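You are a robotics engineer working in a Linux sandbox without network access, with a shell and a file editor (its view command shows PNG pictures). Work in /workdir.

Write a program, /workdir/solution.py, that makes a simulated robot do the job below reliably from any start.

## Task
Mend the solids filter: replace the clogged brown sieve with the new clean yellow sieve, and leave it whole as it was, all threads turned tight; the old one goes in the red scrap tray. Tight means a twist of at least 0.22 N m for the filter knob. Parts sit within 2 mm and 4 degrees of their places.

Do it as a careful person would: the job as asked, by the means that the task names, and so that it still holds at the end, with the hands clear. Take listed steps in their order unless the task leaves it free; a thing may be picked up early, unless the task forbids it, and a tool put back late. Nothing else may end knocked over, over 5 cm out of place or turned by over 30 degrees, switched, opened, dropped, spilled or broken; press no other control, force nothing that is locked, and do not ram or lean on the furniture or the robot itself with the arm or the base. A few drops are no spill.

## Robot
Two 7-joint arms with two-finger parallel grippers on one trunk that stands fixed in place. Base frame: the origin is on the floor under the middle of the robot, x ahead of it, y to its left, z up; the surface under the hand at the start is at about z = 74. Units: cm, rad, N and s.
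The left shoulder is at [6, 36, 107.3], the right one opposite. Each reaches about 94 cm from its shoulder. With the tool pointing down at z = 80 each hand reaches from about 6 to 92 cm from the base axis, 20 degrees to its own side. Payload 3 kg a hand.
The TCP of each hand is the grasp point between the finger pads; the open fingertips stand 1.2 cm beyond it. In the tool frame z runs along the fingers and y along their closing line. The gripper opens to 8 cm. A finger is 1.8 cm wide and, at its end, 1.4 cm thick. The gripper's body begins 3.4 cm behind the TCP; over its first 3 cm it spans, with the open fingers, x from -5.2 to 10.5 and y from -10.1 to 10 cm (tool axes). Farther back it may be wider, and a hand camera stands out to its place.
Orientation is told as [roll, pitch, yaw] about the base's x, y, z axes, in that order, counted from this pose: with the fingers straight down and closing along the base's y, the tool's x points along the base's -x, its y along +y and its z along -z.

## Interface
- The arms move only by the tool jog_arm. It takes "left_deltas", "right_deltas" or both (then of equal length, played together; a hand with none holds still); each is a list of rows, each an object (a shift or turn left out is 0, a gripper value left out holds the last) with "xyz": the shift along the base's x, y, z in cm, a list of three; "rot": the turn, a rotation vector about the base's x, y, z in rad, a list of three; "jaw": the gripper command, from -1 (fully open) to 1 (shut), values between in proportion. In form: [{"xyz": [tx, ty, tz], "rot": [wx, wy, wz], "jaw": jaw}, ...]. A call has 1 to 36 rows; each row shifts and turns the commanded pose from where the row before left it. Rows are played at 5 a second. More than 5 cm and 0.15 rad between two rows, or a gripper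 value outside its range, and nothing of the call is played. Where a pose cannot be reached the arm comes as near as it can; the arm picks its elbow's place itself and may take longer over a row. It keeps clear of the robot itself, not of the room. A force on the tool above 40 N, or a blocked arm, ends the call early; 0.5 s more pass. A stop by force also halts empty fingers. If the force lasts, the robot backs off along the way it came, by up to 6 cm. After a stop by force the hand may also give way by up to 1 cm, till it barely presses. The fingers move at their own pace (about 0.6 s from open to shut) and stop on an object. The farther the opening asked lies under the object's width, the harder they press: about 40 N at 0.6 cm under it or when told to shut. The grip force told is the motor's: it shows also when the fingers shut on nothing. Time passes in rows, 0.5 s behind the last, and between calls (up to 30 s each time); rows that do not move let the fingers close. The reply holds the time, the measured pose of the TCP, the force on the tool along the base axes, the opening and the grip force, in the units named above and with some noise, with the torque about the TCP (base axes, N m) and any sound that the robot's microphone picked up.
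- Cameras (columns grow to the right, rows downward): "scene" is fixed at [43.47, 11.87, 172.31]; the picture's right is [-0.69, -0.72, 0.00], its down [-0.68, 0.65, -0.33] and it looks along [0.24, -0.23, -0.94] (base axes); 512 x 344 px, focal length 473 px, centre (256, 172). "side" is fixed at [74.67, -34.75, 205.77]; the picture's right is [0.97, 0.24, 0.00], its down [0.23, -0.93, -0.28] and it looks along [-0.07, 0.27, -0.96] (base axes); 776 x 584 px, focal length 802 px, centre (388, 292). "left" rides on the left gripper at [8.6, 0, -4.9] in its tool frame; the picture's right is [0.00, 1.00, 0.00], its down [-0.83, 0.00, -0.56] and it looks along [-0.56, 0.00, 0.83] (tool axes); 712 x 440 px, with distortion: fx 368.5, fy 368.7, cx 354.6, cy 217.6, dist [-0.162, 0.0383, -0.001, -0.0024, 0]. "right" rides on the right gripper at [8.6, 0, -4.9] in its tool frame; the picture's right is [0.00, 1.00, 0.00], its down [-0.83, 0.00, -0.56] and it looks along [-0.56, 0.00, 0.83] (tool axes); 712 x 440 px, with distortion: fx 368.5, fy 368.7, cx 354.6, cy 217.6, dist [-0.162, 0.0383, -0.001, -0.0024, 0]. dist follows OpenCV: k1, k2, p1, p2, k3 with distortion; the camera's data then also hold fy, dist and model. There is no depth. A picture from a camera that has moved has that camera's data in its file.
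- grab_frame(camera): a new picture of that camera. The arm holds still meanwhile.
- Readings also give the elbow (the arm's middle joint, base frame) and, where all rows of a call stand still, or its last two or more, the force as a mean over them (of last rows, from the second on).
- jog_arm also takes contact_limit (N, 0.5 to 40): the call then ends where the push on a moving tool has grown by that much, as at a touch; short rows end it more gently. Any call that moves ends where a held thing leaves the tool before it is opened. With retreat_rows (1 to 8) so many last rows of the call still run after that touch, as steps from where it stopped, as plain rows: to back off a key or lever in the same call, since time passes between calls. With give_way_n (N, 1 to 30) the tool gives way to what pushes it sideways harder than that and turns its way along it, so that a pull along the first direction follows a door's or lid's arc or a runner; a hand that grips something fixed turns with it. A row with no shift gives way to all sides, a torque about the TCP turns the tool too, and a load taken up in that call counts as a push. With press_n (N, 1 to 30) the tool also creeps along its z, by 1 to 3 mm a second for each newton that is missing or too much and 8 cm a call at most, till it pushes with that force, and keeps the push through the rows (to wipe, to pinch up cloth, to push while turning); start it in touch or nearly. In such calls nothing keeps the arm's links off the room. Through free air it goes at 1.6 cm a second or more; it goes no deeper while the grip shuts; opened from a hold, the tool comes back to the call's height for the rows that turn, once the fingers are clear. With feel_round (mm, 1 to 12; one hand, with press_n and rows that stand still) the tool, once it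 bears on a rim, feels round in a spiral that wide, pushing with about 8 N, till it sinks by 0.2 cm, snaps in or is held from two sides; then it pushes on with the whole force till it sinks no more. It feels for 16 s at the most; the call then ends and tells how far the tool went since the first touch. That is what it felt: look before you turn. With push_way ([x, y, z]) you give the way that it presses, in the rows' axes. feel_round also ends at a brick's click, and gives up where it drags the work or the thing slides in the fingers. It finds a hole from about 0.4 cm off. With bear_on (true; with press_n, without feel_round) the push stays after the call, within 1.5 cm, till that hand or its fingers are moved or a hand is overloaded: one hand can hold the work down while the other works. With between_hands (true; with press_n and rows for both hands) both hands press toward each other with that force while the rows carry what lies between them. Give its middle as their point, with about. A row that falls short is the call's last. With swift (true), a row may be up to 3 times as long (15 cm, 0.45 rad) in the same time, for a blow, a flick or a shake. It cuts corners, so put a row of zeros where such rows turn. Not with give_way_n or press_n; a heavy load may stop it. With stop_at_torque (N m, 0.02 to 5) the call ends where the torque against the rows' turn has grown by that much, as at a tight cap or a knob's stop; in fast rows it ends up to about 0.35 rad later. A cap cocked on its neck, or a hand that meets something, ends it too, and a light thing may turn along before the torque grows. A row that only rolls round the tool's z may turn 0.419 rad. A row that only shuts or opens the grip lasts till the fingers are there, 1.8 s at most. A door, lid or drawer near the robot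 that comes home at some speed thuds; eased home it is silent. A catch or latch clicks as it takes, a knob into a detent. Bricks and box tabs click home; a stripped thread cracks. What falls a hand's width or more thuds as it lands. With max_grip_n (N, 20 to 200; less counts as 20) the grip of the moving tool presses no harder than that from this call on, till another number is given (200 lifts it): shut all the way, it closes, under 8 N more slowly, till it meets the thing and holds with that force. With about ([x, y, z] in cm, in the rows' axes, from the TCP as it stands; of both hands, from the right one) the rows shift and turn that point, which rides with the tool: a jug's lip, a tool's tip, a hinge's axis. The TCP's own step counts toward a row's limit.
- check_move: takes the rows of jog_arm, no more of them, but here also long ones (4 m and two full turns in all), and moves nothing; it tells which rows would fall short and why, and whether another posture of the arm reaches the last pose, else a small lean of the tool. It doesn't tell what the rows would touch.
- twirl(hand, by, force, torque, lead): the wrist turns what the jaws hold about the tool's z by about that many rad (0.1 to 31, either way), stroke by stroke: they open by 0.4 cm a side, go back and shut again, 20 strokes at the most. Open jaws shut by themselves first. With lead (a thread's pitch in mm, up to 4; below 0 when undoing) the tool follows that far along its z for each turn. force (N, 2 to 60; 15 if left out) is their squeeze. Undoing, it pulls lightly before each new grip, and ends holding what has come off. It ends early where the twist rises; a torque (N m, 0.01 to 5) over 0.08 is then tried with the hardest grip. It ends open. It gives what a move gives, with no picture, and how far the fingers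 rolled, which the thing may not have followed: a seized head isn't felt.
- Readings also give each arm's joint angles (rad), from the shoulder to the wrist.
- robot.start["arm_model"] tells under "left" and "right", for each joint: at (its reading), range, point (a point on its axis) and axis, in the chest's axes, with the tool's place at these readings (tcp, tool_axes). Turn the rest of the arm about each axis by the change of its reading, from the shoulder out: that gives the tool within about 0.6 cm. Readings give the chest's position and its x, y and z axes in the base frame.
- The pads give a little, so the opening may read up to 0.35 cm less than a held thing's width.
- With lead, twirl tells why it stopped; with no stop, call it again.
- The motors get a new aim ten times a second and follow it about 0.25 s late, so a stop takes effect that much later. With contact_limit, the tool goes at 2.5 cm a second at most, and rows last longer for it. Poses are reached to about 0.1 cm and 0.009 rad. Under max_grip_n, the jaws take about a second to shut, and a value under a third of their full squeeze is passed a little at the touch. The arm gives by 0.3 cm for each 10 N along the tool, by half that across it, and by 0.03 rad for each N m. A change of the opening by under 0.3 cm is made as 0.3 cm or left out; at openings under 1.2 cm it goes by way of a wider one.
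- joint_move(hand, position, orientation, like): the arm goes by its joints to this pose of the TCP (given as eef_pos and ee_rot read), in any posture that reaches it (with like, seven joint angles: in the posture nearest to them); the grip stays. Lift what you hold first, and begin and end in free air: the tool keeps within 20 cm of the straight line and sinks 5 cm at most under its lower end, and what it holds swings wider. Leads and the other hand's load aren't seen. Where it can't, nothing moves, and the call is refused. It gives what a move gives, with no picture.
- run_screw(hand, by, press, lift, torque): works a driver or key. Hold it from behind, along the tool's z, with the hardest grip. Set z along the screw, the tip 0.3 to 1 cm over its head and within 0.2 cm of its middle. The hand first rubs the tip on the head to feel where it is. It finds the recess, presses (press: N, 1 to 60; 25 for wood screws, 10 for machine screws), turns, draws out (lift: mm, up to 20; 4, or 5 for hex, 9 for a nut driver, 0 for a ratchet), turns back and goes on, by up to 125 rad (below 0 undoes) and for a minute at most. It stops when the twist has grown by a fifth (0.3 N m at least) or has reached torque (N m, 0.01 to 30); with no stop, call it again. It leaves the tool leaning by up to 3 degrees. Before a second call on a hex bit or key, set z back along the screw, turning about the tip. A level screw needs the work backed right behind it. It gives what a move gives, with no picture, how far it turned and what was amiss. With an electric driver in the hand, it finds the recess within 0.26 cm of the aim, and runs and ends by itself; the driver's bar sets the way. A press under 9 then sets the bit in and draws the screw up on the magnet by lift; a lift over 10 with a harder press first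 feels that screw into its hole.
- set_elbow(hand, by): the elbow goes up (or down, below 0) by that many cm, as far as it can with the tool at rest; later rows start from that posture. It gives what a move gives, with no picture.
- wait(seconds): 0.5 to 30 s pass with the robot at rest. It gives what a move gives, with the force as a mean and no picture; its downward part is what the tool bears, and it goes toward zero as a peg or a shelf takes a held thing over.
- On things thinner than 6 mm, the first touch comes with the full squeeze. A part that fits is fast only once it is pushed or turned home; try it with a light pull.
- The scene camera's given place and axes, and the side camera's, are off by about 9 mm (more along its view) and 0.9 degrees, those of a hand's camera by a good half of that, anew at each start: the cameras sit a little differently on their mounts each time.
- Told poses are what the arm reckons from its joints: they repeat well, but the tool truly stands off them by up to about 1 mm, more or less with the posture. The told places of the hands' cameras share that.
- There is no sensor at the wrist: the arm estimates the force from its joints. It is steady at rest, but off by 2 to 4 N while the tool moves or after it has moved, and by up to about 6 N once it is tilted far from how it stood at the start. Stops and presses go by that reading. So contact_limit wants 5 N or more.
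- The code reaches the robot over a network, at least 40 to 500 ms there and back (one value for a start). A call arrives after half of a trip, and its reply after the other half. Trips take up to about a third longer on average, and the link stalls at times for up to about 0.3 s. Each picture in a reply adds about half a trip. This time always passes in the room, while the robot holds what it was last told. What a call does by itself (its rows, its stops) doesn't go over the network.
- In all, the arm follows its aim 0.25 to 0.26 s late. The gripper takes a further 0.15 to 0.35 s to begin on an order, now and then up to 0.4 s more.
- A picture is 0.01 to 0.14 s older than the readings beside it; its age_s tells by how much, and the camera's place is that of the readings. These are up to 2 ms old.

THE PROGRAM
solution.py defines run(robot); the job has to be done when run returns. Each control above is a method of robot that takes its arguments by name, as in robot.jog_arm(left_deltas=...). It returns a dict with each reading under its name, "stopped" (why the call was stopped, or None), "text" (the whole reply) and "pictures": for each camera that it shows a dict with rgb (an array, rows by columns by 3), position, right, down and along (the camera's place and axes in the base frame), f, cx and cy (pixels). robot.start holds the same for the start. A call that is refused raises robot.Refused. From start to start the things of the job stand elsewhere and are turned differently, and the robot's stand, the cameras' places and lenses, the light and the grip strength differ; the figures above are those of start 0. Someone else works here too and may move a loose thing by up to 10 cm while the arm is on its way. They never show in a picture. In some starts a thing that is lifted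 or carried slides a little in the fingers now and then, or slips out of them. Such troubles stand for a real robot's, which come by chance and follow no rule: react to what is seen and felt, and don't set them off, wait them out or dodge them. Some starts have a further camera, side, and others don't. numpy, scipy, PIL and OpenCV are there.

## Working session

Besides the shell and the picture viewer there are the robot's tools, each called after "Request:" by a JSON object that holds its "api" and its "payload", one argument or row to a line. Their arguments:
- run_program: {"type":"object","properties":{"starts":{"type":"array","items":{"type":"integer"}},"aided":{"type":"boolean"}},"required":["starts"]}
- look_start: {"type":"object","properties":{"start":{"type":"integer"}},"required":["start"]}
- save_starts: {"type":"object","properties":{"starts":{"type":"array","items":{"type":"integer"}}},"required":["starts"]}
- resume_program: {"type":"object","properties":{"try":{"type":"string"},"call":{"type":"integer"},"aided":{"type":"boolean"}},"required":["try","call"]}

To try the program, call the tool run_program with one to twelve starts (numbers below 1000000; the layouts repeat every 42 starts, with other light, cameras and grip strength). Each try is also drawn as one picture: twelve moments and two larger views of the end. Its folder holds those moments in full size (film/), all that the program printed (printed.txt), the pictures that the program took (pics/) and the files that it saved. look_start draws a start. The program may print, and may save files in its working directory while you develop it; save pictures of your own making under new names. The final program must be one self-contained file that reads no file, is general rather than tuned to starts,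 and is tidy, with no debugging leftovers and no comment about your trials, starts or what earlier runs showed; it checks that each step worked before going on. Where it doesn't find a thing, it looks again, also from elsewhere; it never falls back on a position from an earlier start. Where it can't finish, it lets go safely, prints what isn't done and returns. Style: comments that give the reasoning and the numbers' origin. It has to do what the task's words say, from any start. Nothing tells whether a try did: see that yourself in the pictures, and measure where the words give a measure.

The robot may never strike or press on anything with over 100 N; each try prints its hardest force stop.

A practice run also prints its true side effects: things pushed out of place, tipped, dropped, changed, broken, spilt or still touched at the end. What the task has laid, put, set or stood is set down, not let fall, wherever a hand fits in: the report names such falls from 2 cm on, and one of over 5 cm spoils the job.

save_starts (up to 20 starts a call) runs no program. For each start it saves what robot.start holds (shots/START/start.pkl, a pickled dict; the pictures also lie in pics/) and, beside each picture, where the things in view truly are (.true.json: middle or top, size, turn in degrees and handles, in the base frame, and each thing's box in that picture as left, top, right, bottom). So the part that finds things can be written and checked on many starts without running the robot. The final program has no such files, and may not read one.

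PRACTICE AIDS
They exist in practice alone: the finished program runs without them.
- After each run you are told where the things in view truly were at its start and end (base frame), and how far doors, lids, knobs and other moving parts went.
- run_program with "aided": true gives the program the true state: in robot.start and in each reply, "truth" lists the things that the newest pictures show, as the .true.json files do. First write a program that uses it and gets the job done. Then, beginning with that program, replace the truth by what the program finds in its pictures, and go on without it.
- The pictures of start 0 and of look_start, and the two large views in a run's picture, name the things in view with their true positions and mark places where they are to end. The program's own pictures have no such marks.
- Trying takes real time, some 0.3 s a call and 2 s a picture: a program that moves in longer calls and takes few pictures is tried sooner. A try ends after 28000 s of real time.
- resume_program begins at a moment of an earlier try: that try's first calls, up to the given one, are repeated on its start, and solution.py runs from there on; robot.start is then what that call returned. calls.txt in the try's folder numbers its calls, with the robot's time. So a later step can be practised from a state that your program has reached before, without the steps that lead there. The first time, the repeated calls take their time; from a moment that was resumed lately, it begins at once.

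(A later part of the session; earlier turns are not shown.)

Request:
{"api": "run_program", "payload": {
  "starts": [0,1,2,3,4,5,6,11,14,18,22,37],
  "aided": true
}}

```text
start 0: the program ran to its end; ended at 1108 s after 685 calls; force stops 0; side effects: none; picture: runs/019_start0/film.png
truly, at the start (base frame, cm): clean yellow sieve middle [58.2, 18.1, 77.4], turned -152.0 degrees; blue baffle middle [68.1, -1.5, 83.1], turned -90.0 degrees; clear filter lid middle [68.1, -1.5, 84.5], turned -90.0 degrees; filter knob middle [68.1, -1.5, 87.0], turned -90.0 degrees; clogged brown sieve middle [68.1, -1.5, 79.8], turned -90.0 degrees; filter scrap top [65.6, -25.0, 75.4], turned -90.0 degrees; red scrap tray middle [65.6, -25.0, 76.5], turned -90.0 degrees; solids filter bowl middle [68.1, -1.5, 81.2], turned -90.0 degrees
truly, at the end (base frame, cm): clean yellow sieve middle [68.1, -1.5, 79.8], turned -162.0 degrees; blue baffle middle [68.1, -1.5, 83.1], turned -91.0 degrees; clear filter lid middle [68.1, -1.5, 84.5], turned -91.0 degrees; filter knob middle [68.1, -1.5, 87.0], turned -130.0 degrees; clogged brown sieve middle [65.7, -24.9, 77.8], turned -102.0 degrees; filter scrap top [65.6, -25.0, 75.4], turned -90.0 degrees
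70.8 #644    search view644 filter [68.08 -1.47 74.97] 0.80 0.02 -> <[68.08 -1.47 74.97] y0.319 t0.000> s0.47 
1074.1 #648    search view648 filter [68.08 -1.47 74.97] 4 0.02 -> <[68.08 -1.47 74.96] y0.296 t0.000> s0.53 
1077.4 #652    search view652 filter [68.08 -1.47 74.97] 12 0.02 -> <[67.95 -1.47 74.96] y0.099 t0.000> s0.47 
Setback: the filter is no longer made out.
1077.4 #652  > back_off
1077.4 #652  > find_again
1081.2 #656    search view656 knob [68.08 -1.47 86.17] 0.30 0.30 -> <[68.09 -1.48 85.61] y0.098 t0.000> s0.83 
1081.2 #656    search view656 knob [68.08 -1.47 86.57] 0.30 0.30 -> <[68.17 -1.5  86.66] y0.098 t0.000> s0.32 
1081.2 #656    search view656 knob [68.08 -1.47 86.97] 0.30 0.30 -> <[68.12 -1.49 86.74] y0.101 t0.000> s0.31 
1081.2 #656    search view656 knob [68.08 -1.47 87.37] 0.30 0.30 -> <[67.68 -1.35 87.7 ] y0.196 t0.000> s0.16 
1081.2 #656   seated view656 knob -> <[68.09 -1.48 85.61] y0.098 t0.000> 
1081.2 #656  > tighten
1081.2 #656   > sight_filter 0
1084.5 #660    search view660 filter [68.08 -1.47 74.97] 0.80 0.02 -> <[68.1  -1.44 74.97] y0.222 t0.000> s0.49 
1087.8 #664    search view664 filter [68.08 -1.47 74.97] 4 0.02 -> <[68.09 -1.47 74.97] y0.280 t0.000> s0.54 
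1091.0 #668    search view668 filter [68.08 -1.47 74.97] 12 0.02 -> <[67.96 -1.46 74.96] y0.088 t0.000> s0.45 
Setback: the filter is no longer made out.
1091.0 #668  > back_off
1091.0 #668  > find_again
1094.7 #672    search view672 knob [68.08 -1.47 86.17] 0.30 0.30 -> <[68.11 -1.47 85.63] y0.096 t0.000> s0.82 
1094.7 #672    search view672 knob [68.08 -1.47 86.57] 0.30 0.30 -> <[68.22 -1.52 86.62] y0.046 t0.000> s0.30 
1094.7 #672    search view672 knob [68.08 -1.47 86.97] 0.30 0.30 -> <[68.14 -1.48 86.74] y0.092 t0.000> s0.29 
1094.7 #672    search view672 knob [68.08 -1.47 87.37] 0.30 0.30 -> <[67.82 -1.38 87.62] y0.127 t0.000> s0.13 
1094.7 #672   seated view672 knob -> <[68.11 -1.47 85.63] y0.096 t0.000> 
1094.7 #672  > tighten
1094.7 #672   > sight_filter 0
1098.1 #676    search view676 filter [68.08 -1.47 74.97] 0.80 0.02 -> <[68.07 -1.47 74.97] y0.199 t0.000> s0.48 
1101.3 #680    search view680 filter [68.08 -1.47 74.97] 4 0.02 -> <[67.88 -1.47 74.96] y0.096 t0.000> s0.30 
1104.5 #684    search view684 filter [68.08 -1.47 74.97] 12 0.02 -> <[67.95 -1.46 74.96] y0.098 t0.000> s0.49 
Setback: the filter is no longer made out.
1104.5 #684  > leave
1104.5 #684   > back_off
1104.5 #684   > retire
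Not done: the knob is not tight.
real s 1342 sim s 1108.3

start 1: the program ran to its end; ended at 361 s after 226 calls; force stops 0; side effects: filter old sieve is still touched; picture: runs/019_start1/film.png
truly, at the start (base frame, cm): clean yellow sieve middle [52.9, 14.7, 77.4], turned 58.0 degrees; blue baffle middle [63.1, -1.5, 83.1], turned -90.0 degrees; clear filter lid middle [63.1, -1.5, 84.5], turned -90.0 degrees; filter knob middle [63.1, -1.5, 87.0], turned -90.0 degrees; clogged brown sieve middle [63.1, -1.5, 79.8], turned -90.0 degrees; filter scrap top [60.6, -25.0, 75.4], turned -90.0 degrees; red scrap tray middle [60.6, -25.0, 76.5], turned -90.0 degrees; solids filter bowl middle [63.1, -1.5, 81.2], turned -90.0 degrees
truly, at the end (base frame, cm): clean yellow sieve middle [52.9, 14.7, 77.4], turned 58.0 degrees; blue baffle middle [41.1, 10.5, 74.9], turned -89.0 degrees; clear filter lid middle [41.1, -13.5, 75.6], turned -90.0 degrees; filter knob middle [41.1, -1.5, 74.8], turned -69.0 degrees; clogged brown sieve middle [36.1, -30.8, 100.5], turned -2.0 degrees; filter scrap top [59.5, -25.2, 75.4], turned -87.0 degrees; red scrap tray middle [59.5, -25.2, 76.5], turned -87.0 degrees
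 or arm so far: 107 N', 'stops so far: 15']
 348.1 #216    feel_to 94.30 0.50 20 -> False | at [57.81, -25.78, 94.3] [0.071, 0.935, -2.869] F[-2.6, 0.5, -0.1] T[-0.06, -0.12, -0.36] w1.99
 348.1 #216   > park
 350.8 #218    !! jog_arm ['hardest press of base, trunk or arm so far: 107 N', 'stops so far: 15']
 351.7 #219    !! jog_arm ['hardest press of base, trunk or arm so far: 107 N', 'stops so far: 15']
 352.9 #220     !! wait ['hardest press of base, trunk or arm so far: 107 N', 'stops so far: 15']
 352.9 #221        TRUE clogged brown sieve [29.7, -28.9, 89.1] -95.0 21
 352.9 #221    see_past_load -> view221 grasp [-3.719  0.003  3.271] part <[ 28.92 -29.14  86.88] y-0.266 t0.354> up [0.329 0.108] s[0.86, 0.86, 0.87]
 352.9 #221    is_bare view221 [ 41.08 -25.46  74.  ] 5.00 -> True 
 354.3 #222    !! jog_arm ['hardest press of base, trunk or arm so far: 107 N', 'stops so far: 15']
 355.7 #223    !! jog_arm ['the right forearm leant on something, up to 8 N', 'hardest press of base, trunk or arm so far: 107 N', 'stops so far: 15']
 356.6 #224    !! jog_arm ["right hand out of reach, approached as far as the arm can: row 1 (row 1: the arm would meet the robot's body; short by 2.6 cm and 0.0 rad)", 'the right forearm leant on something, up to 34 N', 'hardest press of base, trunk or arm so far: 107 N', 'stops so far: 16', 'stopped in row 1 (right hand): the arm was blocked (forearm on something outside); the commanded pose is now the measured one']
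While leaving: the right hand was stopped on its way: stopped in row 1 (right hand): the arm was blocked (forearm on something outside); the commanded pose is now the measured one.
 356.6 #224   > retire
 360.3 #225    !! jog_arm ['right hand out of reach, approached as far as the arm can: row 15 (row 15: joint 5, 6 at its end (1 is at the shoulder); short by 0.4 cm and 0.035 rad)', 'the right forearm leant on something, up to 32 N', 'hardest press of base, trunk or arm so far: 107 N', 'stops so far: 16']
 361.2 #226    !! jog_arm ['right hand out of reach, approached as far as the arm can: row 1 (row 1: joint 5, 6 at its end (1 is at the shoulder); short by 0.8 cm and 0.105 rad)', 'hardest press of base, trunk or arm so far: 107 N', 'stops so far: 16']
While leaving: the right hand does not reach [ 30.  -32.4 109.3].
Not done: the brown sieve is not in the tray; the yellow sieve is not fitted; the baffle is not fitted; the lid is not fitted; the knob is not fitted; the knob is not tight.
real s 493 sim s 361.2

start 2: the program ran to its end; ended at 674 s after 495 calls; force stops 0; side effects: none; picture: runs/019_start2/film.png
truly, at the start (base frame, cm): clean yellow sieve middle [75.7, 30.2, 77.4], turned -90.0 degrees; blue baffle middle [78.1, -1.5, 83.1], turned -90.0 degrees; clear filter lid middle [78.1, -1.5, 84.5], turned -90.0 degrees; filter knob middle [78.1, -1.5, 87.0], turned -90.0 degrees; clogged brown sieve middle [78.1, -1.5, 79.8], turned -90.0 degrees; filter scrap top [75.6, -25.0, 75.4], turned -90.0 degrees; red scrap tray middle [75.6, -25.0, 76.5], turned -90.0 degrees; solids filter bowl middle [78.1, -1.5, 81.2], turned -90.0 degrees; work board middle [81.1, -1.5, 74.8], turned -90.0 degrees
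truly, at the end (base frame, cm): clean yellow sieve middle [78.2, -1.5, 79.8], turned -113.0 degrees; blue baffle middle [78.1, -1.6, 83.1], turned -89.0 degrees; clear filter lid middle [78.1, -1.5, 84.5], turned -90.0 degrees; filter knob middle [78.1, -1.5, 87.7], turned 126.0 degrees; clogged brown sieve middle [75.8, -25.0, 77.8], turned -104.0 degrees; filter scrap top [75.6, -25.0, 75.4], turned -90.0 degrees
 row 2 (left hand): the arm was blocked; the commanded pose is now the measured one']
Setback: the left hand was stopped on its way: stopped in row 2 (left hand): the arm was blocked; the commanded pose is now the measured one.
 669.2 #490  > back_off
 669.2 #490  > find_again
 669.2 #490   > locate knob 0.00
 669.2 #490    > retire
 670.1 #491     !! jog_arm ['the left forearm leant on something, up to 24 N', 'stops so far: 11', 'stopped in row 2 (left hand): the arm was blocked; the commanded pose is now the measured one']
Setback: the left hand was stopped on its way: stopped in row 2 (left hand): the arm was blocked; the commanded pose is now the measured one.
 670.1 #491  > back_off
 670.1 #491  > find_again
 670.1 #491   > locate knob 0.00
 670.1 #491    > retire
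 671.0 #492     !! jog_arm ['the left forearm leant on something, up to 23 N', 'stops so far: 12', 'stopped in row 2 (left hand): the arm was blocked; the commanded pose is now the measured one']
Setback: the left hand was stopped on its way: stopped in row 2 (left hand): the arm was blocked; the commanded pose is now the measured one.
 671.0 #492  > back_off
 671.0 #492  > find_again
 671.0 #492   > locate knob 0.00
 671.0 #492    > retire
 671.9 #493     !! jog_arm ['the left forearm leant on something, up to 24 N', 'stops so far: 13', 'stopped in row 2 (left hand): the arm was blocked; the commanded pose is now the measured one']
Setback: the left hand was stopped on its way: stopped in row 2 (left hand): the arm was blocked; the commanded pose is now the measured one.
 671.9 #493  > back_off
 671.9 #493  > find_again
 671.9 #493   > locate knob 0.00
 671.9 #493    > retire
 672.8 #494     !! jog_arm ['the left forearm leant on something, up to 12 N', 'stops so far: 14', 'stopped in row 2 (left hand): the arm was blocked; the commanded pose is now the measured one']
Setback: the left hand was stopped on its way: stopped in row 2 (left hand): the arm was blocked; the commanded pose is now the measured one.
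 672.8 #494  > leave
 672.8 #494   > back_off
 672.8 #494   > retire
 673.7 #495    !! jog_arm ['the left forearm leant on something, up to 25 N', 'stops so far: 15', 'stopped in row 2 (left hand): the arm was blocked; the commanded pose is now the measured one']
While leaving: the left hand was stopped on its way: stopped in row 2 (left hand): the arm was blocked; the commanded pose is now the measured one.
Not done: the knob is not fitted; the knob is not tight.
real s 807 sim s 673.7

start 3: the program ran to its end; ended at 520 s after 387 calls; force stops 0; side effects: none; picture: runs/019_start3/film.png
truly, at the start (base frame, cm): clean yellow sieve middle [74.3, 4.9, 77.4], turned -147.0 degrees; blue baffle middle [78.1, -11.5, 83.1], turned -90.0 degrees; clear filter lid middle [78.1, -11.5, 84.5], turned -90.0 degrees; filter knob middle [78.1, -11.5, 87.0], turned -90.0 degrees; clogged brown sieve middle [78.1, -11.5, 79.8], turned -90.0 degrees; filter scrap top [75.6, -35.0, 75.4], turned -90.0 degrees; red scrap tray middle [75.6, -35.0, 76.5], turned -90.0 degrees
truly, at the end (base frame, cm): clean yellow sieve middle [78.1, -11.5, 79.8], turned -131.0 degrees; blue baffle middle [56.0, 0.5, 74.9], turned -89.0 degrees; clear filter lid middle [56.2, -23.6, 75.6], turned -90.0 degrees; filter knob middle [56.2, -11.5, 74.8], turned 79.0 degrees; clogged brown sieve middle [75.7, -35.0, 77.8], turned -111.0 degrees; filter scrap top [75.6, -35.0, 75.4], turned -90.0 degrees; waiting room door middle [-0.1, 58.2, 104.2], turned to 0.0 degrees (shut 0.0, open 100.0)
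truly, parts that move: waiting room door turns from 0 (shut) to 100 (open) degrees: 0 at the start, 0 to 0 on the way, 0 at the end
f base, trunk or arm so far: 53 N', 'stops so far: 9', 'stopped in row 2 (right hand): the arm was blocked (forearm on something outside); the commanded pose is now the measured one']
Setback: the right hand was stopped on its way: stopped in row 2 (right hand): the arm was blocked (forearm on something outside); the commanded pose is now the measured one.
 514.4 #380  > back_off
 514.4 #380  > find_again
 515.5 #382   !! jog_arm ['the right forearm leant on something, up to 40 N', 'hardest press of base, trunk or arm so far: 53 N', 'stops so far: 10', 'stopped in row 3 (right hand): the arm was blocked (forearm on something outside); the commanded pose is now the measured one']
Setback: the right hand was stopped on its way: stopped in row 3 (right hand): the arm was blocked (forearm on something outside); the commanded pose is now the measured one.
 515.5 #382  > back_off
 515.5 #382  > find_again
 517.4 #384   !! jog_arm ['the right forearm leant on something, up to 30 N', 'hardest press of base, trunk or arm so far: 53 N', 'stops so far: 11', 'stopped in row 2 (right hand): the arm was blocked (forearm on something outside); the commanded pose is now the measured one']
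Setback: the right hand was stopped on its way: stopped in row 2 (right hand): the arm was blocked (forearm on something outside); the commanded pose is now the measured one.
 517.4 #384  > back_off
 517.4 #384  > find_again
 518.6 #386   !! jog_arm ['the right forearm leant on something, up to 55 N', 'hardest press of base, trunk or arm so far: 53 N', 'stops so far: 12', 'stopped in row 3 (right hand): the arm was blocked (forearm on something outside); the commanded pose is now the measured one']
Setback: the right hand was stopped on its way: stopped in row 3 (right hand): the arm was blocked (forearm on something outside); the commanded pose is now the measured one.
 518.6 #386  > leave
 518.6 #386   > back_off
 518.6 #386   > retire
 519.7 #387    !! jog_arm ['the right forearm leant on something, up to 22 N', 'hardest press of base, trunk or arm so far: 53 N', 'stops so far: 13', 'stopped in row 2 (right hand): the arm was blocked; the commanded pose is now the measured one']
While leaving: the right hand was stopped on its way: stopped in row 2 (right hand): the arm was blocked; the commanded pose is now the measured one.
Not done: the yellow sieve is not fitted; the baffle is not fitted; the lid is not fitted; the knob is not fitted; the knob is not tight.
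real s 680 sim s 519.7

start 4: the program ran to its end; ended at 1462 s after 898 calls; force stops 0; side effects: none; picture: runs/019_start4/film.png
truly, at the start (base frame, cm): clean yellow sieve middle [85.0, 27.1, 77.4], turned -125.0 degrees; blue baffle middle [78.1, 3.5, 83.1], turned -90.0 degrees; clear filter lid middle [78.1, 3.5, 84.5], turned -90.0 degrees; filter knob middle [78.1, 3.5, 87.0], turned -90.0 degrees; clogged brown sieve middle [78.1, 3.5, 79.8], turned -90.0 degrees; filter scrap top [75.6, -20.0, 75.4], turned -90.0 degrees; red scrap tray middle [75.6, -20.0, 76.5], turned -90.0 degrees
truly, at the end (base frame, cm): clean yellow sieve middle [78.1, 3.5, 79.8], turned -138.0 degrees; blue baffle middle [56.2, -8.6, 74.9], turned -91.0 degrees; clear filter lid middle [56.2, 15.4, 75.6], turned -90.0 degrees; filter knob middle [56.1, 3.5, 74.8], turned -111.0 degrees; clogged brown sieve middle [75.6, -20.0, 77.8], turned -101.0 degrees; filter scrap top [75.6, -20.0, 75.4], turned -90.0 degrees
.000> s0.15 
1413.1 #876    find_in view876 yellow sieve [56.09  3.45 75.05] 22.40 -> None 
1417.9 #880     search view880 yellow sieve [74.09 25.45 74.05] 22.40 0.40 -> <[56.56 16.   74.04] y0.000 t0.000> s0.20 
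1417.9 #880     search view880 yellow sieve [74.09 25.45 75.05] 22.40 0.40 -> <[55.52 24.59 75.07] y0.000 t0.000> s0.09 
1417.9 #880    find_in view880 yellow sieve [74.09 25.45 75.05] 22.40 -> None 
1417.9 #880    > retire
1433.8 #885     search view885 yellow sieve [ 74.09 -18.55  74.05] 22.40 0.40 -> <[ 75.65 -19.97  75.49] y0.000 t0.000> s0.87 
1433.8 #885     search view885 yellow sieve [ 74.09 -18.55  75.05] 22.40 0.40 -> <[ 75.64 -19.97  75.52] y0.000 t0.000> s0.87 
1433.8 #885    find_in view885 yellow sieve [ 74.09 -18.55  75.05] 22.40 -> None 
1433.8 #885    > retire
1449.4 #890     search view890 yellow sieve [88.09 25.45 74.05] 22.40 0.40 -> <[81.29  8.77 74.06] y0.000 t0.000> s0.10 
1449.4 #890     search view890 yellow sieve [88.09 25.45 75.05] 22.40 0.40 -> <[80.26  4.9  75.06] y0.000 t0.000> s0.16 
1449.4 #890    find_in view890 yellow sieve [88.09 25.45 75.05] 22.40 -> None 
1456.6 #894     search view894 yellow sieve [56.09 25.45 74.05] 22.40 0.40 -> <[55.64 16.08 74.  ] y0.000 t0.000> s0.19 
1456.6 #894     search view894 yellow sieve [56.09 25.45 75.05] 22.40 0.40 -> <[65.86 33.55 75.07] y0.000 t0.000> s0.11 
1456.6 #894    find_in view894 yellow sieve [56.09 25.45 75.05] 22.40 -> None 
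1456.6 #894    > retire
1459.4 #895     !! jog_arm ["left hand out of reach, approached as far as the arm can: row 1 (row 1: the arm would meet the robot's body; short by 0.3 cm and 0.07 rad)"]
1460.4 #896     !! jog_arm ["left hand out of reach, approached as far as the arm can: row 1 (row 1: the arm would meet the robot's body; short by 0.6 cm and 0.122 rad)"]
Setback: the left hand does not reach [ 30.   32.4 109.3].
1460.4 #896  > leave
1460.4 #896   > back_off
1460.4 #896   > retire
1461.4 #897    !! jog_arm ["left hand out of reach, approached as far as the arm can: row 1 (row 1: the arm would meet the robot's body; short by 0.6 cm and 0.122 rad)"]
1462.3 #898    !! jog_arm ["left hand out of reach, approached as far as the arm can: row 1 (row 1: the arm would meet the robot's body; short by 0.6 cm and 0.122 rad)"]
While leaving: the left hand does not reach [ 30.   32.4 109.3].
Not done: the yellow sieve is not fitted; the baffle is not fitted; the lid is not fitted; the knob is not fitted; the knob is not tight.
real s 1381 sim s 1462.3

start 5: the program ran to its end; ended at 738 s after 396 calls; force stops 0; side effects: none; picture: runs/019_start5/film.png
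truly, at the start (base frame, cm): clean yellow sieve middle [70.0, 23.2, 77.4], turned 69.0 degrees; blue baffle middle [73.1, 3.5, 83.1], turned -90.0 degrees; clear filter lid middle [73.1, 3.5, 84.5], turned -90.0 degrees; filter knob middle [73.1, 3.5, 87.0], turned -90.0 degrees; clogged brown sieve middle [73.1, 3.5, 79.8], turned -90.0 degrees; filter scrap top [70.6, -20.0, 75.4], turned -90.0 degrees; red scrap tray middle [70.6, -20.0, 76.5], turned -90.0 degrees; solids filter bowl middle [73.1, 3.5, 81.2], turned -90.0 degrees; work board middle [76.1, 3.5, 74.8], turned -90.0 degrees
truly, at the end (base frame, cm): clean yellow sieve middle [73.1, 3.5, 79.8], turned 53.0 degrees; blue baffle middle [73.1, 3.5, 83.1], turned -91.0 degrees; clear filter lid middle [73.2, 3.5, 84.5], turned -91.0 degrees; filter knob middle [73.1, 3.5, 87.0], turned 150.0 degrees; clogged brown sieve middle [70.7, -20.1, 77.8], turned -105.0 degrees; filter scrap top [70.6, -20.0, 75.4], turned -90.0 degrees
454 t0.000> s1.00 
 526.2 #374   seated view374 knob -> <[73.15  3.52 86.86] y0.454 t0.000> 
 530.4 #377   line_up <[73.17  3.51 90.16] y0.000 t0.000> 0.08 -> None | at [73.17, 3.48, 90.18] [0.0, 0.0, -0.003] F[1.1, -0.4, 0.0] T[0.0, 0.17, 0.02] w5.3
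 532.3 #378   feel_to 88.16 0.40 8 -> False | at [73.18, 3.46, 88.09] [0.0, 0.0, -0.003] F[0.1, -0.8, 0.7] T[0.07, 0.05, 0.15] w5.3
 600.7 #379   !! twirl ['fingers rolled: 19.548', 'strokes: 7']
 603.8 #382   line_up <[73.17  3.51 87.58] y0.000 t0.000> 0.08 -> None | at [73.21, 3.54, 87.58] [-0.007, -0.002, 2.442] F[-0.2, -0.8, -0.4] T[0.04, -0.03, 0.12] w5.99
 670.3 #383   !! twirl ['fingers rolled: 15.882', 'strokes: 6']
 671.1 #384   line_up <[73.17  3.51 87.52] y0.000 t0.000> 0.08 -> None | at [73.18, 3.54, 87.56] [0.0, 0.002, 2.269] F[0.8, -0.4, -1.0] T[-0.04, 0.08, -0.02] w6.08
 710.2 #385   !! twirl ['fingers rolled: 4.328', 'strokes: 4', 'stopped: the twist at the wrist rose to the torque asked for']
 711.1 #386   line_up <[73.17  3.51 87.52] y0.000 t0.000> 0.08 -> None | at [73.19, 3.51, 87.46] [0.002, -0.002, -1.749] F[0.6, 0.5, -1.7] T[-0.04, 0.03, 0.06] w6.02
 724.3 #387   !! twirl ['fingers rolled: 0.017', 'strokes: 2', 'stopped: the twist at the wrist rose to the torque asked for']
 725.4 #388   > sight_filter 0
 731.8 #394       TRUE clean yellow sieve [73.1, 3.5, 79.8] 53.0 0
 731.8 #394       TRUE blue baffle [73.1, 3.5, 83.1] -91.0 0
 731.8 #394       TRUE clear filter lid [73.2, 3.5, 84.5] -91.0 0
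 731.8 #394       TRUE filter knob [73.1, 3.5, 87.0] 150.0 0
 731.8 #394       TRUE solids filter bowl [73.1, 3.5, 81.2] -91.0 0
 731.8 #394    search view394 filter [73.17  3.51 75.02] 0.80 0.02 -> <[73.12  3.53 74.98] y0.258 t0.000> s0.76 
 731.8 #394    search view394 knob [73.12  3.53 86.22] 0.30 0.30 -> <[73.13  3.52 86.13] y0.258 t0.000> s0.91 
 731.8 #394    search view394 knob [73.12  3.53 86.62] 0.30 0.30 -> <[73.13  3.52 86.14] y0.257 t0.000> s0.90 
 731.8 #394    search view394 knob [73.12  3.53 87.02] 0.30 0.30 -> <[72.81  3.56 87.15] y0.018 t0.000> s0.15 
 731.8 #394    search view394 knob [73.12  3.53 87.42] 0.30 0.30 -> <[73.02  3.52 87.48] y0.256 t0.000> s0.27 
 731.8 #394   seated view394 knob -> <[73.13  3.52 86.13] y0.258 t0.000> 
 731.8 #394  > leave
 731.8 #394   > back_off
 733.8 #395    feel_to 94.32 0.50 20 -> False | at [73.22, 3.54, 94.28] [0.0, 0.005, -0.003] F[1.2, 0.6, -2.3] T[0.06, 0.06, -0.04] w7.96
 733.8 #395   > retire
The filter is mended.
real s 920 sim s 737.8

start 6: the program ran to its end; ended at 678 s after 499 calls; force stops 0; side effects: none; picture: runs/019_start6/film.png
truly, at the start (base frame, cm): clean yellow sieve middle [52.8, 19.6, 77.4], turned 125.0 degrees; blue baffle middle [63.1, 3.5, 83.1], turned -90.0 degrees; clear filter lid middle [63.1, 3.5, 84.5], turned -90.0 degrees; filter knob middle [63.1, 3.5, 87.0], turned -90.0 degrees; clogged brown sieve middle [63.1, 3.5, 79.8], turned -90.0 degrees; filter scrap top [60.6, -20.0, 75.4], turned -90.0 degrees; red scrap tray middle [60.6, -20.0, 76.5], turned -90.0 degrees; solids filter bowl middle [63.1, 3.5, 81.2], turned -90.0 degrees; work board middle [66.1, 3.5, 74.8], turned -90.0 degrees; leaflet middle [93.1, 3.5, 87.3], turned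 -90.0 degrees
truly, at the end (base frame, cm): clean yellow sieve middle [63.1, 3.5, 79.8], turned 115.0 degrees; blue baffle middle [63.1, 3.5, 83.1], turned -90.0 degrees; clear filter lid middle [63.1, 3.5, 84.5], turned -84.0 degrees; filter knob middle [63.0, 3.5, 87.7], turned 66.0 degrees; clogged brown sieve middle [60.7, -20.1, 77.8], turned -107.0 degrees; filter scrap top [60.6, -20.0, 75.4], turned -90.0 degrees
arm so far: 60 N', 'stops so far: 11']
 659.8 #478    search view478 filter [63.21  3.48 74.95] 4 0.02 -> <[63.09  3.46 74.96] y-0.048 t0.000> s0.51 
 661.5 #480    !! jog_arm ['hardest press of base, trunk or arm so far: 60 N', 'stops so far: 11']
 662.6 #481    !! wait ['hardest press of base, trunk or arm so far: 60 N', 'stops so far: 11']
 662.6 #482    search view482 filter [63.21  3.48 74.95] 12 0.02 -> <[63.26  3.47 74.95] y0.360 t0.000> s0.36 
Setback: the filter is no longer made out.
 662.6 #482  > back_off
 662.6 #482  > find_again
 664.9 #484   !! jog_arm ['hardest press of base, trunk or arm so far: 60 N', 'stops so far: 11']
 666.1 #485   !! wait ['hardest press of base, trunk or arm so far: 60 N', 'stops so far: 11']
 666.1 #486    search view486 knob [63.21  3.48 86.15] 0.30 0.30 -> <[62.94  3.45 86.96] y0.162 t0.000> s0.32 
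 666.1 #486    search view486 knob [63.21  3.48 86.55] 0.30 0.30 -> <[63.05  3.47 86.95] y0.362 t0.000> s0.96 
 666.1 #486    search view486 knob [63.21  3.48 86.95] 0.30 0.30 -> <[63.04  3.47 86.95] y0.362 t0.000> s0.96 
 666.1 #486    search view486 knob [63.21  3.48 87.35] 0.30 0.30 -> <[63.04  3.47 86.96] y0.361 t0.000> s0.96 
 666.1 #486   seated view486 knob -> <[63.04  3.47 86.96] y0.361 t0.000> 
 666.1 #486  > tighten
 666.1 #486   > sight_filter 0
 667.7 #488    !! jog_arm ['hardest press of base, trunk or arm so far: 60 N', 'stops so far: 11']
 668.9 #489    !! wait ['hardest press of base, trunk or arm so far: 60 N', 'stops so far: 11']
 668.9 #490    search view490 filter [63.21  3.48 74.95] 0.80 0.02 -> <[63.15  3.45 74.96] y0.455 t0.000> s0.23 
 670.5 #492    !! jog_arm ['hardest press of base, trunk or arm so far: 60 N', 'stops so far: 11']
 671.6 #493    !! wait ['hardest press of base, trunk or arm so far: 60 N', 'stops so far: 11']
 671.6 #494    search view494 filter [63.21  3.48 74.95] 4 0.02 -> <[63.1   3.49 74.96] y0.360 t0.000> s0.49 
 673.3 #496    !! jog_arm ['hardest press of base, trunk or arm so far: 60 N', 'stops so far: 11']
 674.4 #497    !! wait ['hardest press of base, trunk or arm so far: 60 N', 'stops so far: 11']
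 674.4 #498    search view498 filter [63.21  3.48 74.95] 12 0.02 -> <[63.27  3.47 74.95] y0.356 t0.000> s0.36 
Setback: the filter is no longer made out.
 674.4 #498  > leave
 674.4 #498   > back_off
 674.4 #498   > retire
 677.9 #499    !! jog_arm ['hardest press of base, trunk or arm so far: 60 N', 'stops so far: 11']
Not done: the knob is not tight.
real s 840 sim s 677.9

start 11: the program ran to its end; ended at 896 s after 535 calls; force stops 0; side effects: none; picture: runs/019_start11/film.png
truly, at the start (base frame, cm): clean yellow sieve middle [55.7, 6.9, 77.4], turned 103.0 degrees; blue baffle middle [68.1, -6.5, 83.1], turned -90.0 degrees; clear filter lid middle [68.1, -6.5, 84.5], turned -90.0 degrees; filter knob middle [68.1, -6.5, 87.0], turned -90.0 degrees; clogged brown sieve middle [68.1, -6.5, 79.8], turned -90.0 degrees; filter scrap top [65.6, -30.0, 75.4], turned -90.0 degrees; solids filter bowl middle [68.1, -6.5, 81.2], turned -90.0 degrees; red scrap tray middle [65.6, -30.0, 76.5], turned -90.0 degrees; work board middle [71.1, -6.5, 74.8], turned -90.0 degrees
truly, at the end (base frame, cm): clean yellow sieve middle [68.1, -6.5, 79.8], turned 89.0 degrees; blue baffle middle [68.1, -6.5, 83.1], turned -91.0 degrees; clear filter lid middle [68.1, -6.5, 84.5], turned -90.0 degrees; filter knob middle [68.1, -6.5, 87.0], turned -2.0 degrees; clogged brown sieve middle [65.6, -30.1, 77.8], turned -108.0 degrees; filter scrap top [65.5, -30.0, 75.4], turned -90.0 degrees
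684.1 #511   seated view511 knob -> <[68.16 -6.48 86.92] y0.097 t0.000> 
 689.4 #515   line_up <[68.18 -6.44 90.22] y0.000 t0.000> 0.08 -> None | at [68.15, -6.45, 90.2] [0.005, 0.0, 0.0] F[-2.2, 0.5, 0.6] T[-0.12, -0.41, 0.06] w5.28
 691.1 #516   feel_to 88.22 0.40 8 -> False | at [68.18, -6.44, 88.21] [0.005, 0.0, 0.0] F[-1.4, -0.8, 0.2] T[-0.01, -0.32, 0.13] w5.28
 757.2 #517   !! twirl ['fingers rolled: 17.453', 'strokes: 7']
 759.2 #519   line_up <[68.18 -6.44 87.69] y0.000 t0.000> 0.08 -> None | at [68.2, -6.45, 87.7] [-0.004, 0.005, -1.759] F[-1.6, -0.7, -0.3] T[-0.07, -0.37, -0.05] w5.71
 823.3 #520   !! twirl ['fingers rolled: 15.708', 'strokes: 6']
 826.4 #523   line_up <[68.18 -6.44 87.53] y0.000 t0.000> 0.08 -> None | at [68.18, -6.44, 87.47] [0.0, -0.005, -1.765] F[-1.7, 0.4, -0.5] T[-0.08, -0.23, -0.09] w5.57
 870.5 #524   !! twirl ['fingers rolled: 4.538', 'strokes: 4', 'stopped: the twist at the wrist rose to the torque asked for']
 871.4 #525   line_up <[68.18 -6.44 87.53] y0.000 t0.000> 0.08 -> None | at [68.21, -6.42, 87.51] [-0.003, 0.0, 1.164] F[-0.9, 0.6, -0.2] T[-0.19, -0.25, -0.01] w5.57
 884.5 #526   !! twirl ['fingers rolled: 0.0', 'strokes: 2', 'stopped: the twist at the wrist rose to the torque asked for']
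 885.6 #527   > sight_filter 0
 891.0 #533       TRUE clean yellow sieve [68.1, -6.5, 79.8] 89.0 0
 891.0 #533       TRUE blue baffle [68.1, -6.5, 83.1] -91.0 0
 891.0 #533       TRUE clear filter lid [68.1, -6.5, 84.5] -90.0 0
 891.0 #533       TRUE filter knob [68.1, -6.5, 87.0] -2.0 0
 891.0 #533       TRUE solids filter bowl [68.1, -6.5, 81.2] -91.0 0
 891.0 #533    search view533 filter [68.18 -6.44 75.03] 0.80 0.02 -> <[68.12 -6.49 75.  ] y0.232 t0.000> s0.76 
 891.0 #533    search view533 knob [68.12 -6.49 86.23] 0.30 0.30 -> <[68.12 -6.49 86.18] y0.231 t0.000> s0.90 
 891.0 #533    search view533 knob [68.12 -6.49 86.63] 0.30 0.30 -> <[68.11 -6.49 86.19] y0.231 t0.000> s0.90 
 891.0 #533    search view533 knob [68.12 -6.49 87.03] 0.30 0.30 -> <[68.15 -6.6  86.59] y-0.008 t0.000> s0.17 
 891.0 #533    search view533 knob [68.12 -6.49 87.43] 0.30 0.30 -> <[67.88 -6.56 87.54] y0.418 t0.000> s0.11 
 891.0 #533   seated view533 knob -> <[68.12 -6.49 86.18] y0.231 t0.000> 
 891.0 #533  > leave
 891.0 #533   > back_off
 893.1 #534    feel_to 94.33 0.50 20 -> False | at [68.2, -6.49, 94.33] [-0.002, 0.0, 0.004] F[-0.1, -0.1, -0.8] T[-0.07, 0.02, -0.02] w7.97
 893.1 #534   > retire
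The filter is mended.
real s 1105 sim s 896.1

start 14: the program ran to its end; ended at 971 s after 701 calls; force stops 0; side effects: none; picture: runs/019_start14/film.png
truly, at the start (base frame, cm): clean yellow sieve middle [66.9, 19.0, 77.4], turned -11.0 degrees; blue baffle middle [78.1, -1.5, 83.1], turned -90.0 degrees; clear filter lid middle [78.1, -1.5, 84.5], turned -90.0 degrees; filter knob middle [78.1, -1.5, 87.0], turned -90.0 degrees; clogged brown sieve middle [78.1, -1.5, 79.8], turned -90.0 degrees; filter scrap top [75.6, -25.0, 75.4], turned -90.0 degrees; red scrap tray middle [75.6, -25.0, 76.5], turned -90.0 degrees; solids filter bowl middle [78.1, -1.5, 81.2], turned -90.0 degrees
truly, at the end (base frame, cm): clean yellow sieve middle [78.1, -1.4, 79.8], turned -22.0 degrees; blue baffle middle [78.1, -1.4, 83.1], turned -89.0 degrees; clear filter lid middle [78.1, -1.4, 84.5], turned -90.0 degrees; filter knob middle [78.1, -1.4, 87.7], turned 131.0 degrees; clogged brown sieve middle [75.6, -24.9, 77.8], turned -104.0 degrees; filter scrap top [75.6, -25.0, 75.4], turned -90.0 degrees; red scrap tray middle [75.6, -25.0, 76.5], turned -90.0 degrees
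 fall short: row 3, 4 (row 3: the arm is stretched; short by 10.6 cm and 0.0 rad; no clear posture reaches the last pose from here)
 957.2 #692    !! jog_arm ['hardest press of base, trunk or arm so far: 72 N', 'stops so far: 8']
 958.3 #693    !! wait ['hardest press of base, trunk or arm so far: 72 N', 'stops so far: 8']
 958.3 #694     search view694 knob [88.03 -1.4  74.02] 22.40 0.40 -> <[77.64 -7.87 74.07] y0.159 t0.000> s0.41 
 958.3 #694     search view694 knob [88.03 -1.4  75.02] 22.40 0.40 -> <[ 98.6  -10.62  74.98] y0.056 t0.000> s0.36 
 958.3 #694    find_in view694 knob [88.03 -1.4  75.02] 22.40 -> None 
 958.3 #695    unreachable right <[ 88.03 -23.4  103.02] y0.000 t0.000> -0.0 right hand would fall short: row 25, 26, 27, 28, 29 (row 25: joint 1 at its end (1 is at the shoulder); short by 0.8 cm and 0.122 rad; no clear posture reaches the last pose from here; it does with th
 961.7 #697    !! jog_arm ['hardest press of base, trunk or arm so far: 72 N', 'stops so far: 8']
 962.8 #698    !! wait ['hardest press of base, trunk or arm so far: 72 N', 'stops so far: 8']
 962.8 #699     search view699 knob [ 88.03 -23.4   74.02] 22.40 0.40 -> <[ 77.95 -26.53  73.74] y0.212 t0.000> s0.35 
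 962.8 #699     search view699 knob [ 88.03 -23.4   75.02] 22.40 0.40 -> <[ 77.95 -26.49  74.63] y0.257 t0.000> s0.32 
 962.8 #699    find_in view699 knob [ 88.03 -23.4   75.02] 22.40 -> None 
 962.8 #699    > retire
 968.4 #700     !! jog_arm ['the right forearm leant on something, up to 18 N', 'hardest press of base, trunk or arm so far: 72 N', 'stops so far: 9', 'stopped in row 17 (right hand): the arm was blocked (forearm on something outside); the commanded pose is now the measured one']
Setback: the right hand was stopped on its way: stopped in row 17 (right hand): the arm was blocked (forearm on something outside); the commanded pose is now the measured one.
 968.4 #700  > leave
 968.4 #700   > back_off
 968.4 #700   > retire
 970.7 #701    !! jog_arm ['the right forearm leant on something, up to 64 N', 'hardest press of base, trunk or arm so far: 72 N', 'stops so far: 10', 'stopped in row 2 (right hand): the arm was blocked (forearm on something outside); the commanded pose is now the measured one']
While leaving: the right hand was stopped on its way: stopped in row 2 (right hand): the arm was blocked (forearm on something outside); the commanded pose is now the measured one.
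Not done: the knob is not fitted; the knob is not tight.
real s 1181 sim s 970.7

start 18: the program ran to its end; ended at 1383 s after 803 calls; force stops 0; side effects: none; picture: runs/019_start18/film.png
truly, at the start (base frame, cm): clean yellow sieve middle [84.1, 24.4, 77.4], turned -73.0 degrees; blue baffle middle [78.1, -1.5, 83.1], turned -90.0 degrees; clear filter lid middle [78.1, -1.5, 84.5], turned -90.0 degrees; filter knob middle [78.1, -1.5, 87.0], turned -90.0 degrees; clogged brown sieve middle [78.1, -1.5, 79.8], turned -90.0 degrees; filter scrap top [75.6, -25.0, 75.4], turned -90.0 degrees; red scrap tray middle [75.6, -25.0, 76.5], turned -90.0 degrees; solids filter bowl middle [78.1, -1.5, 81.2], turned -90.0 degrees; work board middle [81.1, -1.5, 74.8], turned -90.0 degrees
truly, at the end (base frame, cm): clean yellow sieve middle [78.1, -1.5, 79.8], turned -93.0 degrees; blue baffle middle [78.1, -1.5, 83.1], turned -89.0 degrees; clear filter lid middle [78.1, -1.5, 84.5], turned -86.0 degrees; filter knob middle [78.1, -1.5, 87.7], turned 129.0 degrees; clogged brown sieve middle [75.7, -25.0, 77.8], turned -104.0 degrees; filter scrap top [75.6, -25.0, 75.4], turned -90.0 degrees; red scrap tray middle [75.6, -25.0, 76.5], turned -90.0 degrees
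rt: row 3, 4 (row 3: the arm is stretched; short by 10.4 cm and 0.0 rad; no clear posture reaches the last pose from here)
1364.8 #794    !! jog_arm ['hardest press of base, trunk or arm so far: 102 N', 'stops so far: 11']
1366.2 #795    !! wait ['hardest press of base, trunk or arm so far: 102 N', 'stops so far: 11']
1366.2 #796     search view796 knob [88.09 -1.49 74.  ] 22.40 0.40 -> <[80.16 -7.69 74.13] y0.221 t0.000> s0.39 
1366.2 #796     search view796 knob [88.09 -1.49 75.  ] 22.40 0.40 -> <[80.14 -7.65 75.02] y0.213 t0.000> s0.32 
1366.2 #796    find_in view796 knob [88.09 -1.49 75.  ] 22.40 -> None 
1366.2 #797    unreachable right <[ 88.09 -23.49 103.  ] y0.000 t0.000> -0.0 right hand would fall short: row 25, 26, 27, 28, 29 (row 25: the arm is stretched; short by 0.6 cm and 0.087 rad; no clear posture reaches the last pose from here; it does with the tool turned by [0.0
1371.0 #799    !! jog_arm ['hardest press of base, trunk or arm so far: 102 N', 'stops so far: 11']
1372.5 #800    !! wait ['hardest press of base, trunk or arm so far: 102 N', 'stops so far: 11']
1372.5 #801     search view801 knob [ 88.09 -23.49  74.  ] 22.40 0.40 -> <[ 77.77 -26.88  73.87] y0.095 t0.000> s0.28 
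1372.5 #801     search view801 knob [ 88.09 -23.49  75.  ] 22.40 0.40 -> <[ 77.44 -26.8   74.89] y0.461 t0.000> s0.30 
1372.5 #801    find_in view801 knob [ 88.09 -23.49  75.  ] 22.40 -> None 
1372.5 #801    > retire
1379.8 #802     !! jog_arm ['the right forearm leant on something, up to 35 N', 'hardest press of base, trunk or arm so far: 102 N', 'stops so far: 12', 'stopped in row 18 (right hand): the arm was blocked (forearm on something outside); the commanded pose is now the measured one']
Setback: the right hand was stopped on its way: stopped in row 18 (right hand): the arm was blocked (forearm on something outside); the commanded pose is now the measured one.
1379.8 #802  > leave
1379.8 #802   > back_off
1379.8 #802   > retire
1382.3 #803    !! jog_arm ['the right forearm leant on something, up to 46 N', 'hardest press of base, trunk or arm so far: 102 N', 'stops so far: 13', 'stopped in row 3 (right hand): the arm was blocked (forearm on something outside); the commanded pose is now the measured one']
While leaving: the right hand was stopped on its way: stopped in row 3 (right hand): the arm was blocked (forearm on something outside); the commanded pose is now the measured one.
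Not done: the knob is not fitted; the knob is not tight.
real s 1304 sim s 1382.3

start 22: the program ran to its end; ended at 1053 s after 749 calls; force stops 0; side effects: none; picture: runs/019_start22/film.png
truly, at the start (base frame, cm): clean yellow sieve middle [74.7, 12.3, 77.4], turned -175.0 degrees; blue baffle middle [73.1, -11.5, 83.1], turned -90.0 degrees; clear filter lid middle [73.1, -11.5, 84.5], turned -90.0 degrees; filter knob middle [73.1, -11.5, 87.0], turned -90.0 degrees; clogged brown sieve middle [73.1, -11.5, 79.8], turned -90.0 degrees; filter scrap top [70.6, -35.0, 75.4], turned -90.0 degrees; red scrap tray middle [70.6, -35.0, 76.5], turned -90.0 degrees
truly, at the end (base frame, cm): clean yellow sieve middle [73.1, -11.6, 79.8], turned 167.0 degrees; blue baffle middle [73.1, -11.5, 83.1], turned -82.0 degrees; clear filter lid middle [73.1, -11.6, 84.5], turned -95.0 degrees; filter knob middle [73.1, -11.5, 87.7], turned -15.0 degrees; clogged brown sieve middle [70.6, -35.1, 77.8], turned -111.0 degrees; filter scrap top [70.6, -35.0, 75.4], turned -90.0 degrees; red scrap tray middle [70.6, -35.0, 76.5], turned -90.0 degrees; waiting room door middle [-5.0, 58.2, 104.2], turned to 0.0 degrees (shut 0.0, open 100.0); solids filter bowl middle [73.1, -11.5, 81.2], turned -89.0 degrees
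truly, parts that move: waiting room door turns from 0 (shut) to 100 (open) degrees: 0 at the start, 0 to 0 on the way, 0 at the end
rch view720 knob [ 73.11 -11.58  86.69] 0.30 0.30 -> <[ 73.14 -11.62  86.88] y-0.011 t0.000> s0.99 
1025.7 #720    search view720 knob [ 73.11 -11.58  87.09] 0.30 0.30 -> <[ 73.14 -11.62  86.88] y-0.010 t0.000> s0.99 
1025.7 #720    search view720 knob [ 73.11 -11.58  87.49] 0.30 0.30 -> <[ 73.14 -11.62  86.89] y-0.010 t0.000> s0.99 
1025.7 #720   seated view720 knob -> <[ 73.14 -11.62  86.88] y-0.011 t0.000> 
1025.7 #720  > tighten
1025.7 #720   > sight_filter 0
1028.8 #724    search view724 filter [ 73.11 -11.58  75.09] 0.80 0.02 -> <[ 73.08 -11.58  75.08] y0.428 t0.000> s0.39 
1031.9 #728    search view728 filter [ 73.11 -11.58  75.09] 4 0.02 -> <[ 73.35 -11.64  75.09] y-0.007 t0.000> s0.26 
1035.0 #732    search view732 filter [ 73.11 -11.58  75.09] 12 0.02 -> <[ 73.13 -11.62  75.09] y0.195 t0.000> s0.44 
Setback: the filter is no longer made out.
1035.0 #732  > back_off
1035.0 #732  > find_again
1038.9 #736    search view736 knob [ 73.11 -11.58  86.29] 0.30 0.30 -> <[ 73.   -11.58  86.94] y0.294 t0.000> s0.32 
1038.9 #736    search view736 knob [ 73.11 -11.58  86.69] 0.30 0.30 -> <[ 73.15 -11.61  86.88] y-0.012 t0.000> s0.96 
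1038.9 #736    search view736 knob [ 73.11 -11.58  87.09] 0.30 0.30 -> <[ 73.15 -11.61  86.88] y-0.012 t0.000> s0.96 
1038.9 #736    search view736 knob [ 73.11 -11.58  87.49] 0.30 0.30 -> <[ 73.15 -11.61  86.89] y-0.011 t0.000> s0.96 
1038.9 #736   seated view736 knob -> <[ 73.15 -11.61  86.88] y-0.012 t0.000> 
1038.9 #736  > tighten
1038.9 #736   > sight_filter 0
1042.0 #740    search view740 filter [ 73.11 -11.58  75.09] 0.80 0.02 -> <[ 73.1  -11.57  75.09] y0.447 t0.000> s0.40 
1045.1 #744    search view744 filter [ 73.11 -11.58  75.09] 4 0.02 -> <[ 73.35 -11.64  75.09] y-0.009 t0.000> s0.26 
1048.3 #748    search view748 filter [ 73.11 -11.58  75.09] 12 0.02 -> <[ 73.28 -11.66  75.1 ] y0.019 t0.000> s0.39 
Setback: the filter is no longer made out.
1048.3 #748  > leave
1048.3 #748   > back_off
1048.3 #748   > retire
1052.4 #749    !! jog_arm ['the right forearm leant on something, up to 65 N', 'hardest press of base, trunk or arm so far: 33 N', 'stops so far: 1', 'stopped in row 9 (right hand): the arm was blocked (forearm on something outside); the commanded pose is now the measured one']
While leaving: the right hand was stopped on its way: stopped in row 9 (right hand): the arm was blocked (forearm on something outside); the commanded pose is now the measured one.
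Not done: the knob is not tight.
real s 1144 sim s 1052.4

start 37: the program ran to its end; ended at 601 s after 563 calls; force stops 0; side effects: none; picture: runs/019_start37/film.png
truly, at the start (base frame, cm): clean yellow sieve middle [80.1, 19.2, 77.4], turned -21.0 degrees; blue baffle middle [78.1, -6.5, 83.1], turned -90.0 degrees; clear filter lid middle [78.1, -6.5, 84.5], turned -90.0 degrees; filter knob middle [78.1, -6.5, 87.0], turned -90.0 degrees; clogged brown sieve middle [78.1, -6.5, 79.8], turned -90.0 degrees; filter scrap top [75.6, -30.0, 75.4], turned -90.0 degrees
truly, at the end (base frame, cm): clean yellow sieve middle [78.1, -6.5, 79.8], turned -39.0 degrees; blue baffle middle [78.1, -6.6, 83.1], turned -89.0 degrees; clear filter lid middle [78.1, -6.6, 84.5], turned -89.0 degrees; filter knob middle [78.1, -6.5, 87.7], turned 22.0 degrees; clogged brown sieve middle [75.7, -30.1, 77.8], turned -106.0 degrees; filter scrap top [75.6, -30.0, 75.4], turned -90.0 degrees; solids filter bowl middle [78.1, -6.5, 81.2], turned -90.0 degrees; work board middle [81.1, -6.5, 74.8], turned -90.0 degrees; red scrap tray middle [75.6, -30.0, 76.5], turned -90.0 degrees; leaflet middle [108.1, -6.5, 87.3], turned -90.0 degrees; waiting room door middle [0.0, 63.2, 104.2], turned to 0.0 degrees (shut 0.0, open 100.0)
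truly, parts that move: waiting room door turns from 0 (shut) to 100 (open) degrees: 0 at the start, 0 to 0 on the way, 0 at the end
t0.580> -2.6096072616298946 right hand would fall short: row 1, 2, 3, 4, 5, 6, 7, 8, 9, 10, 11, 12, 13, 14, 15, 16, 17, 18, 19, 20, 21, 22, 23, 24, 25, 26, 27, 28, 29, 30 (row 1: joint 4 at its end (1 is at the shoulder); short 
 595.7 #556    unreachable right <[ 37.2  -17.65  92.41] y-2.610 t0.900> -2.6096072616298946 right hand would fall short: row 1, 2, 3, 4, 5, 6, 7, 8, 9, 10, 11, 12, 13, 14, 15, 16, 17, 18, 19, 20, 21, 22, 23, 24, 25, 26, 27, 28, 29, 30, 31, 32 (row 1: joint 4 at its end (1 is at the shoulder)
 595.7 #556    find_in None knob [56.1  -6.53 75.01] 22.40 -> None 
 595.7 #557    unreachable right <[ 74.1  -28.53 103.01] y0.000 t0.000> -0.0 right hand would fall short: row 1, 2, 3 (row 1: joint 4 at its end (1 is at the shoulder); short by 10.0 cm and 0.0 rad; another posture of the arm reaches the last pose)
 595.7 #558    unreachable right <[ 58.85 -30.2   98.43] y-3.032 t0.580> -3.0319945709514893 right hand would fall short: row 1, 2, 3, 4, 5, 6, 7, 8, 9, 10, 11, 12, 13, 14, 15, 16, 17, 18, 19, 20, 21, 22, 23, 24, 25, 26, 27 (row 1: joint 4 at its end (1 is at the shoulder); short by 0.9 cm an
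 595.7 #559    unreachable right <[ 52.3  -30.92  92.41] y-3.032 t0.900> -3.0319945709514893 right hand would fall short: row 1, 2, 3, 4, 5, 6, 7, 8, 9, 10, 11, 12, 13, 14, 15, 16, 17, 18, 19, 20, 21, 22, 23, 24, 25, 26, 27, 28, 29 (row 1: joint 4 at its end (1 is at the shoulder); short by 1
 595.7 #559    find_in None knob [ 74.1  -28.53  75.01] 22.40 -> None 
 595.7 #559    > retire
 598.4 #560     !! jog_arm ['right hand out of reach, approached as far as the arm can: row 1 (row 1: joint 4 at its end (1 is at the shoulder); short by 3.8 cm and 0.0 rad)']
 599.1 #561     !! jog_arm ['right hand out of reach, approached as far as the arm can: row 1 (row 1: joint 4 at its end (1 is at the shoulder); short by 4.1 cm and 0.0 rad)']
Setback: the right hand does not reach [ 30.  -32.4 109.3].
 599.1 #561  > leave
 599.1 #561   > back_off
 599.1 #561   > retire
 599.9 #562    !! jog_arm ['right hand out of reach, approached as far as the arm can: row 1 (row 1: joint 4 at its end (1 is at the shoulder); short by 4.1 cm and 0.0 rad)']
 600.6 #563    !! jog_arm ['right hand out of reach, approached as far as the arm can: row 1 (row 1: joint 4 at its end (1 is at the shoulder); short by 4.1 cm and 0.0 rad)']
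While leaving: the right hand does not reach [ 30.  -32.4 109.3].
Not done: the knob is not fitted; the knob is not tight.
real s 794 sim s 600.6
```

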